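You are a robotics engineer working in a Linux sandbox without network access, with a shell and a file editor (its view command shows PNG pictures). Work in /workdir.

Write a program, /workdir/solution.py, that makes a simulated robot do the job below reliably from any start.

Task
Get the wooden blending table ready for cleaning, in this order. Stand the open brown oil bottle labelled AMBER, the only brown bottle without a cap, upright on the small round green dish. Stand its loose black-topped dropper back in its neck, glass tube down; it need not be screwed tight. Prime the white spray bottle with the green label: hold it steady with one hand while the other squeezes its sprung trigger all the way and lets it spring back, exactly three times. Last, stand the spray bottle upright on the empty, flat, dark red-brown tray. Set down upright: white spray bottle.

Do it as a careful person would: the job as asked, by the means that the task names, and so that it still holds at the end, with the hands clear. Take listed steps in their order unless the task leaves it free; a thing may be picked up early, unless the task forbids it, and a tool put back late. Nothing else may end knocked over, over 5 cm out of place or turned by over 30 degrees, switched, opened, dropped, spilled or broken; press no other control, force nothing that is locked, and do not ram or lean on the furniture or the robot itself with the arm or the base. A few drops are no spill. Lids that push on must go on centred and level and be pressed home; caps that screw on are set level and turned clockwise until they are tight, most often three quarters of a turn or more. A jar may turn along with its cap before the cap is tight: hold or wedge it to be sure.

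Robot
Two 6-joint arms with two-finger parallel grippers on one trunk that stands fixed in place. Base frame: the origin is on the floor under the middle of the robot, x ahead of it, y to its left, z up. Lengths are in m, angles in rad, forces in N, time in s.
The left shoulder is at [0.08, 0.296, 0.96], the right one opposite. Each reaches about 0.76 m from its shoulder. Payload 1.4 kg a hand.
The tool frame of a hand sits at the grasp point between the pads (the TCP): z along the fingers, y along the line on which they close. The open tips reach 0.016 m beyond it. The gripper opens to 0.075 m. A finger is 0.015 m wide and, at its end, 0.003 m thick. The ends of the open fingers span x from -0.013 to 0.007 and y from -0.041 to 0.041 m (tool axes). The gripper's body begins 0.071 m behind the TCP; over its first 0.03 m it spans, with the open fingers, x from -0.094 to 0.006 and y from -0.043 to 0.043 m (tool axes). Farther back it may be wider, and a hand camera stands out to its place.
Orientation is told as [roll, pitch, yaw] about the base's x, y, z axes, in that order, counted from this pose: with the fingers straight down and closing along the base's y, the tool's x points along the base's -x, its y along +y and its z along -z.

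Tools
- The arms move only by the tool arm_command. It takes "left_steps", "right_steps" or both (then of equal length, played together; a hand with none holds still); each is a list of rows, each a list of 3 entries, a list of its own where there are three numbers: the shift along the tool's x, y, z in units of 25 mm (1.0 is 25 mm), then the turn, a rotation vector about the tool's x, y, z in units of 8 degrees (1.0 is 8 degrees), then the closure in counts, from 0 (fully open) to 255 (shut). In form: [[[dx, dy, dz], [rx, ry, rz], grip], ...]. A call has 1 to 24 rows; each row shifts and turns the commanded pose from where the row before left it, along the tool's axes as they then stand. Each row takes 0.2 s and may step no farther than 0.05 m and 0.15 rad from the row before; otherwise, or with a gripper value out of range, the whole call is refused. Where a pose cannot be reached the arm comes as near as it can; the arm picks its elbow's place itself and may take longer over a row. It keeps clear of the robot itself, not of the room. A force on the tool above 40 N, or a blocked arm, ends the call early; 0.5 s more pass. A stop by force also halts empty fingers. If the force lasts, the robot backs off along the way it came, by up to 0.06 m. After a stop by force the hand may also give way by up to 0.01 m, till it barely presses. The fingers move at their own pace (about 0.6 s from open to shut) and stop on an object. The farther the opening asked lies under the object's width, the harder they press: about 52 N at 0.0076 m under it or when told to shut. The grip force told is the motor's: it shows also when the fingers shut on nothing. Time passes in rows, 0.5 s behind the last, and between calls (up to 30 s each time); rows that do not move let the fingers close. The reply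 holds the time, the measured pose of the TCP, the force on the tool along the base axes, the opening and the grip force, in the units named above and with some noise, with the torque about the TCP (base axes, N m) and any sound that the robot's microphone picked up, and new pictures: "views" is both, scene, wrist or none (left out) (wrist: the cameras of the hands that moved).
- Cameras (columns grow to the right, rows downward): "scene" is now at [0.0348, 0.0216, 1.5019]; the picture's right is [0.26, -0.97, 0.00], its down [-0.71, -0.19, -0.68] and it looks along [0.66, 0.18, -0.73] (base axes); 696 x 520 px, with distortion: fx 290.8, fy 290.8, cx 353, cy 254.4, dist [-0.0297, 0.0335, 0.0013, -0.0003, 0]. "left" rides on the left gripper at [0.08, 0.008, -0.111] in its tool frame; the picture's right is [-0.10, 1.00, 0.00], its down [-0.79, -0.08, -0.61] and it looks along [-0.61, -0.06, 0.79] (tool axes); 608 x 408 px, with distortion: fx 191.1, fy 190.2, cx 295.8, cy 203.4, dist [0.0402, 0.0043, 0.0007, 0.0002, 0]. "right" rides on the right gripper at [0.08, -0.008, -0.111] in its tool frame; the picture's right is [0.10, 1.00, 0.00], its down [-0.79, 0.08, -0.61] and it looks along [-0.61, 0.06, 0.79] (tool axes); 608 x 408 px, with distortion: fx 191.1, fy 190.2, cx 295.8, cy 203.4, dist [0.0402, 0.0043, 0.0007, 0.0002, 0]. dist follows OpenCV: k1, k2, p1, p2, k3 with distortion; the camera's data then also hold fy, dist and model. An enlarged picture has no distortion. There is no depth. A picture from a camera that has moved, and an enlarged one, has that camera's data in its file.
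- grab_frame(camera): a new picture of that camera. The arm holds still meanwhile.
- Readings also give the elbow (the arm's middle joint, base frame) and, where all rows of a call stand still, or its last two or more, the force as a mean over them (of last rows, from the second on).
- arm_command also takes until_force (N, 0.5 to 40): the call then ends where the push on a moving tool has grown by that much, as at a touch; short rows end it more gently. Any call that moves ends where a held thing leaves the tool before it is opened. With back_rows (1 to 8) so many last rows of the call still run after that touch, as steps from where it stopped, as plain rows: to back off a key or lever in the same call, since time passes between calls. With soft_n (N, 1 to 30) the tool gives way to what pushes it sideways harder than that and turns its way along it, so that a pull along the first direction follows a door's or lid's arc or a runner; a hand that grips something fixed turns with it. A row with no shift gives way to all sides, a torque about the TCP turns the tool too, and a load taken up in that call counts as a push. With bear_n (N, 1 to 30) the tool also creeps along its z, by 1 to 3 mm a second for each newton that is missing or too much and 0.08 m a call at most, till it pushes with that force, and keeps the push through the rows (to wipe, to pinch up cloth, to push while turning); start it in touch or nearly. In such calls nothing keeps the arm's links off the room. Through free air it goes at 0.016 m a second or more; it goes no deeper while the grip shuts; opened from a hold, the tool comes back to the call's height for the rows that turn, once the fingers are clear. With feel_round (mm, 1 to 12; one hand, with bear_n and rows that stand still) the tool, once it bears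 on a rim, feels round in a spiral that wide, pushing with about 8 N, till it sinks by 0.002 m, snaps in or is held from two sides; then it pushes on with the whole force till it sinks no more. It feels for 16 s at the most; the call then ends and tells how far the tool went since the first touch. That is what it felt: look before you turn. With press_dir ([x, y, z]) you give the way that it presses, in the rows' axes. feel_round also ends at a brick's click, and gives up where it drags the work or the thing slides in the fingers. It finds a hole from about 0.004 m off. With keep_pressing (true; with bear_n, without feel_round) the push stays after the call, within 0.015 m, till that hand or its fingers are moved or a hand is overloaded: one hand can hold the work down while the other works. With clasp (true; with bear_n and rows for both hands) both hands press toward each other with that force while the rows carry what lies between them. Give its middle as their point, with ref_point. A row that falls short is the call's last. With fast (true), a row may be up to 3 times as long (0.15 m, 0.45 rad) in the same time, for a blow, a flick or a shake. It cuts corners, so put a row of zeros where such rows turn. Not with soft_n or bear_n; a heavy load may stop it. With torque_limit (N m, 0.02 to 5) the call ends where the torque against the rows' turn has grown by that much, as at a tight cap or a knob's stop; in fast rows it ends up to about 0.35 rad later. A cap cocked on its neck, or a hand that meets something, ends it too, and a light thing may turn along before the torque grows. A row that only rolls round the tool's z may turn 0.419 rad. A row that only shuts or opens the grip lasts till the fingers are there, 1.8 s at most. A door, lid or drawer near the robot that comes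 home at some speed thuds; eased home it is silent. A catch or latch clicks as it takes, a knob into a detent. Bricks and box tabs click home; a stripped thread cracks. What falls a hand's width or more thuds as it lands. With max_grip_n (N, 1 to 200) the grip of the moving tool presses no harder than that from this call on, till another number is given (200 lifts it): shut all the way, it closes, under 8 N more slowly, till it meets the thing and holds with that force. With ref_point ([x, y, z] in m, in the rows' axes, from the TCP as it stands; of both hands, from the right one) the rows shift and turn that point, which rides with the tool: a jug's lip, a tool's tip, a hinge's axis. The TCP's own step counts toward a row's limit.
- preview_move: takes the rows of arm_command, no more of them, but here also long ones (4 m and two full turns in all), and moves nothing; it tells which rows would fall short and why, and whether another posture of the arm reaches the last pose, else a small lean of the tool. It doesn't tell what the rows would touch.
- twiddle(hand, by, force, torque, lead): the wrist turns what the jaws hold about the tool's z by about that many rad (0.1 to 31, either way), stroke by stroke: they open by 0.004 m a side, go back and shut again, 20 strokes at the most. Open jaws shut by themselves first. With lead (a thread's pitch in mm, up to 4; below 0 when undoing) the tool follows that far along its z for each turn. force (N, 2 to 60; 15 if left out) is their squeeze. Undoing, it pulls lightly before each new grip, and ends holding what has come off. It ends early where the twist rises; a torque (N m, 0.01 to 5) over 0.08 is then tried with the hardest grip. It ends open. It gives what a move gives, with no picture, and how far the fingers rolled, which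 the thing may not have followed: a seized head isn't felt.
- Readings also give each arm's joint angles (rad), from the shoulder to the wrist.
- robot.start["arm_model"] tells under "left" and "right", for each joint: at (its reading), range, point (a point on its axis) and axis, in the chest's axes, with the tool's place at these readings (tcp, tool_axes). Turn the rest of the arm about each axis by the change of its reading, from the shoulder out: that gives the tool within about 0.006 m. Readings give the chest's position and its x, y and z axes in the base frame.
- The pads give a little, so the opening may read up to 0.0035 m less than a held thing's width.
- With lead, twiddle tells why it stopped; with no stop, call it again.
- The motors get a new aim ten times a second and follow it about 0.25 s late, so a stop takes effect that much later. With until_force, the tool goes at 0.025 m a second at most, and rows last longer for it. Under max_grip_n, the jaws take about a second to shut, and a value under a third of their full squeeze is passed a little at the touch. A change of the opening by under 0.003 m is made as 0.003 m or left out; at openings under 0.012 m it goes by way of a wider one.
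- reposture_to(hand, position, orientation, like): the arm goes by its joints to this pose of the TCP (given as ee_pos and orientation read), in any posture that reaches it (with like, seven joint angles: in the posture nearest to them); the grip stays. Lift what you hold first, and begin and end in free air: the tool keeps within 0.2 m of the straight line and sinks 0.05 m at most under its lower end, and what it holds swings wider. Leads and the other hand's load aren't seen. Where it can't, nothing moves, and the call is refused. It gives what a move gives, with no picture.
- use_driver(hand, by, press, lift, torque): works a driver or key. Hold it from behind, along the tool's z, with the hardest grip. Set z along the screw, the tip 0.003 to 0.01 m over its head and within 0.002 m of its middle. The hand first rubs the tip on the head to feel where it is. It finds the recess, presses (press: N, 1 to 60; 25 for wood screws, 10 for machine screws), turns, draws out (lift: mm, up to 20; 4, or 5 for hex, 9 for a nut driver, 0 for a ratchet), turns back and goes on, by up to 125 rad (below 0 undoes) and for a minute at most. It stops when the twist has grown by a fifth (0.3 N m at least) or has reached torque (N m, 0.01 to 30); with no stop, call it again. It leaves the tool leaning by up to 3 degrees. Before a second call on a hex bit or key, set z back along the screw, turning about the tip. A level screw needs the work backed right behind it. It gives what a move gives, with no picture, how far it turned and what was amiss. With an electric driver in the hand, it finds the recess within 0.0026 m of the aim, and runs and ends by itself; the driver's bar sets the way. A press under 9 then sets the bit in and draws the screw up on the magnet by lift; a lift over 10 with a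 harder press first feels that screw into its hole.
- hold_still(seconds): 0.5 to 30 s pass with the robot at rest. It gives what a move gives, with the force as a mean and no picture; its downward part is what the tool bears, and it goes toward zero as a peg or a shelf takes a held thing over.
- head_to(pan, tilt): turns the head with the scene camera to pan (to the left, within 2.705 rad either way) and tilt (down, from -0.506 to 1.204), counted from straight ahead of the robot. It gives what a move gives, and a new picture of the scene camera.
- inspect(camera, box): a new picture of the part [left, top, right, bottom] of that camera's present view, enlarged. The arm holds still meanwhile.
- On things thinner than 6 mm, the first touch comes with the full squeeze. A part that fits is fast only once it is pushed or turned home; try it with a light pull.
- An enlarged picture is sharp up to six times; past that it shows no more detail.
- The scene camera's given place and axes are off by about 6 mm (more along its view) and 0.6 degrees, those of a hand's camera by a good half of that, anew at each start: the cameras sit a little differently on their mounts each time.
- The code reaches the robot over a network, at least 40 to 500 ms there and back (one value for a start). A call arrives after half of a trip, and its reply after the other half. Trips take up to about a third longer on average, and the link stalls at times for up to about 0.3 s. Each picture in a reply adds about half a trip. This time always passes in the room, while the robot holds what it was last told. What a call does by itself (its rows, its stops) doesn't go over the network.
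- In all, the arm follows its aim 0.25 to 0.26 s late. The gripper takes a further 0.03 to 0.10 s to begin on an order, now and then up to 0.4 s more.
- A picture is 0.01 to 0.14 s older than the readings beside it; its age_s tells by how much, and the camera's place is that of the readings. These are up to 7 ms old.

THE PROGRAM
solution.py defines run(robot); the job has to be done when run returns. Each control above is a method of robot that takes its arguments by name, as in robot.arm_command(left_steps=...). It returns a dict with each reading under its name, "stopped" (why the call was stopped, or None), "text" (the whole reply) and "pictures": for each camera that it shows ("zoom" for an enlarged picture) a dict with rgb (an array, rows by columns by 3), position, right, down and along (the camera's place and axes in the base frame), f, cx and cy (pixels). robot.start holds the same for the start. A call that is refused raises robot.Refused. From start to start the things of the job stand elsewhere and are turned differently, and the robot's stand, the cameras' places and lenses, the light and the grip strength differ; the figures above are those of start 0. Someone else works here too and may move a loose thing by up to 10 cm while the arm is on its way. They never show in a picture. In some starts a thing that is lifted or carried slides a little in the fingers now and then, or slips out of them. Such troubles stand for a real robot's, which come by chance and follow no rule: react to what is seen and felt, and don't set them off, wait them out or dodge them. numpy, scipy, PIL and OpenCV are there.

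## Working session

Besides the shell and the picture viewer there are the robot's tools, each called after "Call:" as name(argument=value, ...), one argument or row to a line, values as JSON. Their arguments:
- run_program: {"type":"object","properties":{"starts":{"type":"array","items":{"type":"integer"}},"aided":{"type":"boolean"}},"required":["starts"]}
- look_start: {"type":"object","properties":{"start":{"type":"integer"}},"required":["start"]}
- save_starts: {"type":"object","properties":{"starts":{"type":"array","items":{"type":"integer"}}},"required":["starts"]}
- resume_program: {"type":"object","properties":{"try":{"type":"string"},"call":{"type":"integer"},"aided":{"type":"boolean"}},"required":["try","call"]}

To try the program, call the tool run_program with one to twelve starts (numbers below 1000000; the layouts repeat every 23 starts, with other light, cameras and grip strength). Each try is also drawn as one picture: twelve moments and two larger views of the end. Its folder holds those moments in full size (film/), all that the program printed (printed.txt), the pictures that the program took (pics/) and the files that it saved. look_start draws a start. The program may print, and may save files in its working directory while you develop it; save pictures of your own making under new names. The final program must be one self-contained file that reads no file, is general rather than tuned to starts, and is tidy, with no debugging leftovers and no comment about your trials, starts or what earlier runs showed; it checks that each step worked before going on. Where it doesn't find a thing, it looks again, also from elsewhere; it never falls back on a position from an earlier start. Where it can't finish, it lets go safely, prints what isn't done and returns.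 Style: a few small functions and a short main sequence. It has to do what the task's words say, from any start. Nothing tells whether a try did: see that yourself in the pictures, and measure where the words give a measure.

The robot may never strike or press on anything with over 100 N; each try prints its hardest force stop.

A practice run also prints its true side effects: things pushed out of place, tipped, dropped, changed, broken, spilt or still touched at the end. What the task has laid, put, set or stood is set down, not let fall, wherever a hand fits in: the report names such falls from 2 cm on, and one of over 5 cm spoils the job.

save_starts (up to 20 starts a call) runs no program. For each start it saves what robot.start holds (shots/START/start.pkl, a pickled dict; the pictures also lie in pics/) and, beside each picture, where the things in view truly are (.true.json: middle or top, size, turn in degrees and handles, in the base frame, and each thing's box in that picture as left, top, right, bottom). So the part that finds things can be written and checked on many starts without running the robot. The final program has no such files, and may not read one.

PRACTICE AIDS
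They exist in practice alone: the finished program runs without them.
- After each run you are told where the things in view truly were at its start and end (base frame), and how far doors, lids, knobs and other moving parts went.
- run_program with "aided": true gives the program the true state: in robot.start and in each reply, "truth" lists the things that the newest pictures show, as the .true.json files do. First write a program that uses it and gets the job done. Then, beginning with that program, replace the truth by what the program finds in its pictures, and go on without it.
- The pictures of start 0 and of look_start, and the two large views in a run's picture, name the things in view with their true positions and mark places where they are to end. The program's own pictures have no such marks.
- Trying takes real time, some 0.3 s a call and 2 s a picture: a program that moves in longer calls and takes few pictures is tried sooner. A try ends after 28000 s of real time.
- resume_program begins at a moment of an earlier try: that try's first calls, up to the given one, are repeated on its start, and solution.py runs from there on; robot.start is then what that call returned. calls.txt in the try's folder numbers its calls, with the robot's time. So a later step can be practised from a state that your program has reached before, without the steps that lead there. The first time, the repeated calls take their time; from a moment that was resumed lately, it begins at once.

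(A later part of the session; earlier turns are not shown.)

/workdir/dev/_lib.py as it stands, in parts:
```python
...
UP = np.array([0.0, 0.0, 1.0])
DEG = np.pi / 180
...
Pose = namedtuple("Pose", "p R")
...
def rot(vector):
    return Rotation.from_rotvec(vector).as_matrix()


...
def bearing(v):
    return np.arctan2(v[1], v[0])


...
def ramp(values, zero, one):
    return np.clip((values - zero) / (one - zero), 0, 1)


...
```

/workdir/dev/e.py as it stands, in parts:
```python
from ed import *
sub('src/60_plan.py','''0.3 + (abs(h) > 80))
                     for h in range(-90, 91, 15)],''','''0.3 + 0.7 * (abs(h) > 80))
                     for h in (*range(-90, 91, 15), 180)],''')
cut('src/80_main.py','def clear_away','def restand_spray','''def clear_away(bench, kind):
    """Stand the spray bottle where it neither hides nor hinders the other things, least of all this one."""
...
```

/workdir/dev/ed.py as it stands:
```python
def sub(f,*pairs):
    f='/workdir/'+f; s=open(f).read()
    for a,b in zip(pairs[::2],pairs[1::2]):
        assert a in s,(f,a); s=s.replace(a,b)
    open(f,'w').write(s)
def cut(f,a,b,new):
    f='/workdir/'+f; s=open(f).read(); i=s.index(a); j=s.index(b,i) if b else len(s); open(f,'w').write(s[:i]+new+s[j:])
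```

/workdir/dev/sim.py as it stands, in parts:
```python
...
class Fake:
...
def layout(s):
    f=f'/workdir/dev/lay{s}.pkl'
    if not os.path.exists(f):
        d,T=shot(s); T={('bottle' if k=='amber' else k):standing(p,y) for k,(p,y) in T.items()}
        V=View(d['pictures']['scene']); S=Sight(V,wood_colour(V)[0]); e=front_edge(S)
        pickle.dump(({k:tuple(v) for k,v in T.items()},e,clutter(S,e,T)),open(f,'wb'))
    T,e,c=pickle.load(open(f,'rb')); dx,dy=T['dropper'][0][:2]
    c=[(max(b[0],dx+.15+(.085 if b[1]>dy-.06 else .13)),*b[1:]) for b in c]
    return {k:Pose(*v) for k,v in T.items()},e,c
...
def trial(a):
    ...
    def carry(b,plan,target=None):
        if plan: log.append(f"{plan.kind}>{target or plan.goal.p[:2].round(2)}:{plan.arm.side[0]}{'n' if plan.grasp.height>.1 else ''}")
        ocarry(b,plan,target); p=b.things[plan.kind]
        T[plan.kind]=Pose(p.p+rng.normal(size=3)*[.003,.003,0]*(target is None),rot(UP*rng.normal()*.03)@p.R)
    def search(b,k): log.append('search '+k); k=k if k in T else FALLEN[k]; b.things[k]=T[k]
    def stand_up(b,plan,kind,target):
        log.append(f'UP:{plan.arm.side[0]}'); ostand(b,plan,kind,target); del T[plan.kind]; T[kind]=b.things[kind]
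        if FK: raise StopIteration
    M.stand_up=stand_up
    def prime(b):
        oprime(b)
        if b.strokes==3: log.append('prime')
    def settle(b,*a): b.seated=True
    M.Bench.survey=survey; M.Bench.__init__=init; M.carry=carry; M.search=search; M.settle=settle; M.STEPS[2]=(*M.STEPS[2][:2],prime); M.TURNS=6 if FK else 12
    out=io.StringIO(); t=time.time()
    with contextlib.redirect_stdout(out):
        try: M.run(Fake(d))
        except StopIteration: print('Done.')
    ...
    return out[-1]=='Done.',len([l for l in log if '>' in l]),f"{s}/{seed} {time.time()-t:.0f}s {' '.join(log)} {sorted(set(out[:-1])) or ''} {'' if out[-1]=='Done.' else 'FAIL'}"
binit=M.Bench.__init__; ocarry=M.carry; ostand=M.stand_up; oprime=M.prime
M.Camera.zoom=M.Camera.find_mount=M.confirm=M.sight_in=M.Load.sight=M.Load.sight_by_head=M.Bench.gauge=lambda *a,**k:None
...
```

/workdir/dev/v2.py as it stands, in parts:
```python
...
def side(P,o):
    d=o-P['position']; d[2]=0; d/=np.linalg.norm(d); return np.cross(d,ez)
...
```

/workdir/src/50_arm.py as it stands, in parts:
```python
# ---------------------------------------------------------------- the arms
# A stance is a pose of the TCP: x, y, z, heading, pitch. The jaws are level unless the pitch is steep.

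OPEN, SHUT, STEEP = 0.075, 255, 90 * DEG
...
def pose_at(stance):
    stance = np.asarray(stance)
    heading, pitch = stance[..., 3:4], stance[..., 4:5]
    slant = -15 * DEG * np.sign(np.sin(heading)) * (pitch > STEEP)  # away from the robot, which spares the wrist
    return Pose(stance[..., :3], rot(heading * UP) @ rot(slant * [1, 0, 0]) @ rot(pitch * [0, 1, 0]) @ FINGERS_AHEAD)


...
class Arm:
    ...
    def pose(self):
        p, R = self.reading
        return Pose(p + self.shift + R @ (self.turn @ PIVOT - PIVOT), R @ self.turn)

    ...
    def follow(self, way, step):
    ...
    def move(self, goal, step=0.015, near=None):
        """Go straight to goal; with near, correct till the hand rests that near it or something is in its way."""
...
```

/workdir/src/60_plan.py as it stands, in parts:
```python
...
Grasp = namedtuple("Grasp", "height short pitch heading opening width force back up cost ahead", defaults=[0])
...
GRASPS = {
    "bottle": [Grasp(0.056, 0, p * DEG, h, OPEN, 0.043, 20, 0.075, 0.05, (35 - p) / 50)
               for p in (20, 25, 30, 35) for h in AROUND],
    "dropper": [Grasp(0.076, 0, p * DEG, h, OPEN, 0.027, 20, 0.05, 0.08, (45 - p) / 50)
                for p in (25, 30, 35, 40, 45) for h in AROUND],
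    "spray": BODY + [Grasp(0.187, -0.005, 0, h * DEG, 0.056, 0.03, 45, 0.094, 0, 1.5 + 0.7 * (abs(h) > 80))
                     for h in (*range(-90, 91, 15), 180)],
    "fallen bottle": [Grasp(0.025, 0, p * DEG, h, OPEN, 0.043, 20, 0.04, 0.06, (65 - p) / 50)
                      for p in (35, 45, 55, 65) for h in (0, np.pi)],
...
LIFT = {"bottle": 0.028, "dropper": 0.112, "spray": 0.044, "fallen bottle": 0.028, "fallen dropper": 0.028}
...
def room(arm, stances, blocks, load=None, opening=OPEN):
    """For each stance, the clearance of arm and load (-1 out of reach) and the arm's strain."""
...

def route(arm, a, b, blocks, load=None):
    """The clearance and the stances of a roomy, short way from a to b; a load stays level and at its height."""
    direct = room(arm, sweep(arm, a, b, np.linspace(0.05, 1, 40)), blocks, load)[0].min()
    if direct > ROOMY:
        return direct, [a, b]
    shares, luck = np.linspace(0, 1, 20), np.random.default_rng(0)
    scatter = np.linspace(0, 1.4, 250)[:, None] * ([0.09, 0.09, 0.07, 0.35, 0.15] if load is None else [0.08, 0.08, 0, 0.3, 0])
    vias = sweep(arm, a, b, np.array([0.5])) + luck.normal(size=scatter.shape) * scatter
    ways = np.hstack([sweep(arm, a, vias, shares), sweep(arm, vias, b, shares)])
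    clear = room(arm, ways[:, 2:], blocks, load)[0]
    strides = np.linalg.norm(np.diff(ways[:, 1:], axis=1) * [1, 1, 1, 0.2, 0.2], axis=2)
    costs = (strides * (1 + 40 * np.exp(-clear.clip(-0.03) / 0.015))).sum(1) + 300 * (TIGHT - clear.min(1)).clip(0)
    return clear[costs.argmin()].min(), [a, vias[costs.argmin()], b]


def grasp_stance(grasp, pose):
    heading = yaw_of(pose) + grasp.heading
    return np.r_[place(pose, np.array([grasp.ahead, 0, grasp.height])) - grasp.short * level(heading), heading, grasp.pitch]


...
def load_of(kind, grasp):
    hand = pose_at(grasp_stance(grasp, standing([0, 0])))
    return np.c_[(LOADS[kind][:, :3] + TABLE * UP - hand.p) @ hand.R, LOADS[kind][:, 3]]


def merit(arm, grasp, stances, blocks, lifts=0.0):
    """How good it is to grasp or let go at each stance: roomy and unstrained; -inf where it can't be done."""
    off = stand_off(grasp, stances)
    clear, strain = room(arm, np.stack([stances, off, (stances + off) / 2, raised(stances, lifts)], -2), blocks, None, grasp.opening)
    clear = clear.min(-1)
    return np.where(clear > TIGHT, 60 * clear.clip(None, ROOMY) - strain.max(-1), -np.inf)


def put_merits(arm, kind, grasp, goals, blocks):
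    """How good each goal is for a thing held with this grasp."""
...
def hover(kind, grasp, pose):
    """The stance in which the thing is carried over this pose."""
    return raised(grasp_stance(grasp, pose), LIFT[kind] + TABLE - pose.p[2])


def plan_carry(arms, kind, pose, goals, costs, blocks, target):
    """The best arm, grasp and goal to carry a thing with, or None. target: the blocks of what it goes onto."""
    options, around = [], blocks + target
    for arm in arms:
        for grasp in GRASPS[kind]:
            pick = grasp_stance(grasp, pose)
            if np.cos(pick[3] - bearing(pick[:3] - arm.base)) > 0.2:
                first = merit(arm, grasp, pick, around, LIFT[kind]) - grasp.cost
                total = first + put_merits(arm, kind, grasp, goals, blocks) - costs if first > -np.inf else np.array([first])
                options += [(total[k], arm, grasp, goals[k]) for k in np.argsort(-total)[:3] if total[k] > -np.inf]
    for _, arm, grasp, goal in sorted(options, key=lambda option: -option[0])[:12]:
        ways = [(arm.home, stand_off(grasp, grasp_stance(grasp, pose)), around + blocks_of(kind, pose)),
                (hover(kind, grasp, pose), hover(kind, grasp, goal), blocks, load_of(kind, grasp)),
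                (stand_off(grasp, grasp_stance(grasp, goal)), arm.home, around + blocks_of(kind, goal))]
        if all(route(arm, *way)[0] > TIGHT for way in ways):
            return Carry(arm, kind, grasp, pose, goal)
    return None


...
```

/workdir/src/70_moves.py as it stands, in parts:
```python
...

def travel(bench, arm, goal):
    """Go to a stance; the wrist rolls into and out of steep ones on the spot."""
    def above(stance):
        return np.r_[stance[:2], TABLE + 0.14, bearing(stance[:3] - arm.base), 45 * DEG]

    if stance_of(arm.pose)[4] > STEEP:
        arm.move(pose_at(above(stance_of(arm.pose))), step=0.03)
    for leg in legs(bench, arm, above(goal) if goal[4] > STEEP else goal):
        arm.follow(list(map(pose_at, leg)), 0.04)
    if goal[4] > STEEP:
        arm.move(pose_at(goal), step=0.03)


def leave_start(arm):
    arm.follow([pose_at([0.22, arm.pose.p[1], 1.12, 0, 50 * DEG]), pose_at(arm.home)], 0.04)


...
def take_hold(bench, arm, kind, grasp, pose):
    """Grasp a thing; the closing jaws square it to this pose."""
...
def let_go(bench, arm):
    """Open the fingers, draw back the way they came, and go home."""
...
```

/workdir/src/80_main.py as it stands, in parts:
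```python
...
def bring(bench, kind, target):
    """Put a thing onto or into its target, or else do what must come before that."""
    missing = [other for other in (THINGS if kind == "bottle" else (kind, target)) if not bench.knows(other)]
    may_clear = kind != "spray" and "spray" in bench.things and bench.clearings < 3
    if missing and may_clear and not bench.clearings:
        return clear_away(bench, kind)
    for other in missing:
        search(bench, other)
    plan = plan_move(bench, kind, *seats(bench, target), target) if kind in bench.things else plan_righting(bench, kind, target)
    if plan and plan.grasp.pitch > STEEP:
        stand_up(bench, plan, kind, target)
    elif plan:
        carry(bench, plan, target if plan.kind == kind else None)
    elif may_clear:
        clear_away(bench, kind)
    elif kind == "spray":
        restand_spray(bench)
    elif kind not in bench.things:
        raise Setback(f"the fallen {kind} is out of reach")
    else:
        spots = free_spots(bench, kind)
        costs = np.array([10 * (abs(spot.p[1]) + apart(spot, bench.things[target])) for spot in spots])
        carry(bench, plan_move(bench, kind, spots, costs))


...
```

```bash
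cd /workdir/dev; cat > /tmp/e3.py <<'E'
import sys; sys.path.insert(0,'/workdir/dev')
from ed import *
sub('src/50_arm.py','''    slant = -15 * DEG * np.sign(np.sin(heading)) * (pitch > STEEP)  # away from the robot, which spares the wrist
''','''    slant = -20 * DEG * np.sin(heading) * ramp(pitch, 46 * DEG, 55 * DEG)
''','The jaws are level unless the pitch is steep.','The jaws are level, but fingers\n# that point well down also slant away from the robot, which lets the arm reach farther.')
cut('src/60_plan.py','    "fallen bottle": [Grasp','LIFT =','''    "fallen bottle": [Grasp(0.025 if p < 50 else 0.029, 0, p * DEG, h, 0.068, 0.043, 20, 0.03, 0.06, (75 - p) / 80)
                      for p in (35, 45, 55, 65, 75) for h in (0, np.pi)],
    "fallen dropper": [Grasp(0.019 if p < 50 else 0.024, 0, p * DEG, h, 0.044, 0.027, 20, 0.03, 0.06, (75 - p) / 80)
                       for p in (38, 45, 55, 65, 75) for h in (0, np.pi)],
}
RIGHTING = {  # a grasp on the fallen thing, and the same once the thing is upright
    "bottle": (Grasp(0.029, 0.002, 110 * DEG, 0, 0.068, 0.043, 20, -0.012, 0.05, 0), GRASPS["bottle"][0]._replace(short=0.007)),
    "dropper": (Grasp(0.024, 0.002, 115 * DEG, 0, 0.044, 0.027, 20, -0.012, 0.05, 0), GRASPS["dropper"][0]._replace(short=0.011)),
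}
''')
sub('src/60_plan.py','''            if np.cos(pick[3] - bearing(pick[:3] - arm.base)) > 0.2:
                first = merit(arm, grasp, pick, around, LIFT[kind]) - grasp.cost
                total = first + put_merits(arm, kind, grasp, goals, blocks) - costs if first > -np.inf else np.array([first])
''','''            first = merit(arm, grasp, pick, around, LIFT[kind]) - grasp.cost
            if first > -np.inf:
                total = first + put_merits(arm, kind, grasp, goals, blocks) - costs
''','''def route(arm, a, b, blocks, load=None):''','''def route(arm, a, b, blocks, load=None, opening=OPEN):''',
'np.linspace(0.05, 1, 40)), blocks, load)','np.linspace(0.05, 1, 40)), blocks, load, opening)','room(arm, ways[:, 2:], blocks, load)','room(arm, ways[:, 2:], blocks, load, opening)')
sub('src/60_plan.py','''def route(arm, a, b, blocks, load=None, opening=OPEN):''','''def route(arm, a, b, blocks, load=None):''',
'np.linspace(0.05, 1, 40)), blocks, load, opening)','np.linspace(0.05, 1, 40)), blocks, load)','room(arm, ways[:, 2:], blocks, load, opening)','room(arm, ways[:, 2:], blocks, load)')
sub('src/70_moves.py','def travel(bench, arm, goal):','def travel(bench, arm, goal, load=None):','''above(goal) if goal[4] > STEEP else goal):
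        arm.follow(list(map(pose_at, leg)), 0.04)''','''above(goal) if goal[4] > STEEP else goal, (), load):
        arm.follow(list(map(pose_at, leg)), 0.04 if load is None else 0.02)''','arm.pose.p[1], 1.12, 0, 50 * DEG','arm.pose.p[1], 1.12, 0, 50 * DEG')
sub('src/80_main.py','''    if plan and plan.grasp.pitch > STEEP:
        stand_up(bench, plan, kind, target)
    elif plan:
        carry(bench, plan, target if plan.kind == kind else None)
''','''    if plan and plan.kind == kind:
        carry(bench, plan, target)
    elif plan and plan.grasp.pitch > STEEP:
        stand_up(bench, plan, kind, target)
    elif plan:
        lay_nearer(bench, plan)
''','''def stand_up(''','''def lay_nearer(bench, plan):
    arm, kind, grasp, source, goal = plan
    take_hold(bench, arm, kind, grasp, source)
    del bench.things[kind]
    arm.move(pose_at(hover(kind, grasp, source)), near=0.004)
    travel(bench, arm, hover(kind, grasp, goal), load_of(kind, grasp))
    arm.move(pose_at(grasp_stance(grasp, goal)), step=0.008, near=0.004)
    bench.things[kind] = goal
    let_go(bench, arm)


def stand_up(''')
sub('dev/sim.py','''    M.stand_up=stand_up
''','''    def lay(b,plan):
        log.append(f'lay>{plan.goal.p[:2].round(2)}:{plan.arm.side[0]}{plan.grasp.pitch/DEG:.0f}'); olay(b,plan); p=plan.goal
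        T[plan.kind]=Pose(p.p+rng.normal(size=3)*[.008,.008,0],rot(UP*rng.normal()*.08)@p.R)
    M.stand_up=stand_up; M.lay_nearer=lay
''','ostand=M.stand_up;','ostand=M.stand_up; olay=M.lay_nearer;')
E
python /tmp/e3.py; (time FALL=bottle python sim.py 'range(23)' '[0,1]') 2>&1 | tail -32 | cut -c1-200
```

```text
5/1 9s [[0.65 0.33] -60] spray>[ 0.48 -0.09]:l spray>[ 0.45 -0.24]:l spray>[0.48 0.03]:l ['the fallen bottle is out of reach'] FAIL
6/0 6s [[0.68 0.19] 112] spray>[ 0.46 -0.15]:r spray>[0.6 0. ]:r spray>[ 0.52 -0.12]:r ['the fallen bottle is out of reach'] FAIL
6/1 9s [[0.6  0.06] -123] spray>[ 0.46 -0.15]:r spray>[ 0.46 -0.06]:r spray>[ 0.52 -0.03]:r ['the fallen bottle is out of reach'] FAIL
7/1 10s [[0.67 0.31] 67] spray>[ 0.45 -0.09]:r spray>[0.6  0.09]:r spray>[ 0.45 -0.03]:r ['the fallen bottle is out of reach'] FAIL
11/0 16s [[0.61 0.25] 14] spray>[ 0.57 -0.12]:ln spray>[ 0.45 -0.06]:ln spray>[0.45 0.  ]:l ['the fallen bottle is out of reach'] FAIL
14/0 5s [[0.53 0.27] -86] spray>[ 0.6  -0.21]:rn spray>[ 0.51 -0.03]:rn spray>[ 0.6  -0.24]:rn ['the fallen bottle is out of reach'] FAIL
16/0 12s [[0.54 0.14] -70] spray>[ 0.62 -0.24]:rn spray>[ 0.62 -0.03]:rn spray>[ 0.62 -0.18]:rn ['the fallen bottle is out of reach'] FAIL
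18/1 16s [[0.55 0.29] -116] spray>[ 0.4  -0.24]:r spray>[0.61 0.03]:ln spray>[ 0.46 -0.24]:rn ['the fallen bottle is out of reach'] FAIL
19/0 12s [[0.66 0.07] -94] spray>[ 0.46 -0.12]:l spray>[ 0.52 -0.03]:l spray>[ 0.46 -0.06]:l ['the fallen bottle is out of reach'] FAIL
19/1 11s [[0.7  0.18] 79] spray>[ 0.46 -0.12]:l spray>[ 0.52 -0.03]:l spray>[ 0.46 -0.06]:l ['the fallen bottle is out of reach'] FAIL
21/0 14s [[0.66 0.17] -79] spray>[ 0.44 -0.12]:ln spray>[0.58 0.09]:l spray>[ 0.41 -0.18]:l ['the fallen bottle is out of reach'] FAIL
22/0 12s [[0.62 0.06] -120] spray>[ 0.62 -0.24]:rn spray>[ 0.47 -0.15]:r spray>[ 0.62 -0.06]:r ['the fallen bottle is out of reach'] FAIL
22/1 13s [[0.51 0.18] -96] spray>[ 0.62 -0.24]:rn spray>[0.62 0.  ]:r spray>[ 0.58 -0.18]:r ['the fallen bottle is out of reach'] FAIL
ok 33 of 46 mean carries 1.891304347826087 neck 0.43478260869565216

real	3m29.010s
user	6m36.405s
sys	0m6.263s
```

```bash
cd /workdir; ls; ls dev src; wc -l src/*
```

```text
__pycache__
dev
pics
runs
shots
solution.py
src
start0
view
dev:
_lib.py
arm0.py
base.py
big.py
build.sh
c2.py
c3.py
c4.py
calib.py
cm.py
col.py
d1.py
d2.py
data.py
e.py
e1.py
e2.py
e3.py
e4.py
e5.py
e6.py
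e7.py
e8.py
e9.py
ed.py
f1.py
f2.py
f3.py
f4.py
f5.py
f6.py
f7.py
g1.py
g2.py
g3.py
g4.py
g5.py
g6.py
h1.py
hook.py
joints.py
lay0.pkl
lay1.pkl
lay10.pkl
lay11.pkl
lay12.pkl
lay13.pkl
lay14.pkl
lay15.pkl
lay16.pkl
lay17.pkl
lay18.pkl
lay19.pkl
lay2.pkl
lay20.pkl
lay21.pkl
lay22.pkl
lay3.pkl
lay4.pkl
lay5.pkl
lay6.pkl
lay7.pkl
lay8.pkl
lay9.pkl
manh.py
mont.py
p.sh
pl.py
pl2.py
pl3.py
prof.py
q1.py
qs.py
rect.py
redo.py
req.py
res.py
sh2.py
show.py
sim.py
sol_021.py
src_027
t1.py
t2.py
t3.py
t4.py
t5.py
tb.py
tb2.py
tb3.py
tb4.py
tr.py
v1.py
v2.py
v3.py
v4.py
v5.py
v6.py
v7.py
v8.py

src:
10_head.py
20_view.py
30_shapes.py
40_fit.py
45_find.py
50_arm.py
60_plan.py
65_bench.py
70_moves.py
80_main.py
   76 src/10_head.py
  103 src/20_view.py
   59 src/30_shapes.py
  136 src/40_fit.py
   79 src/45_find.py
  144 src/50_arm.py
  185 src/60_plan.py
  168 src/65_bench.py
  239 src/70_moves.py
  307 src/80_main.py
 1496 total
```

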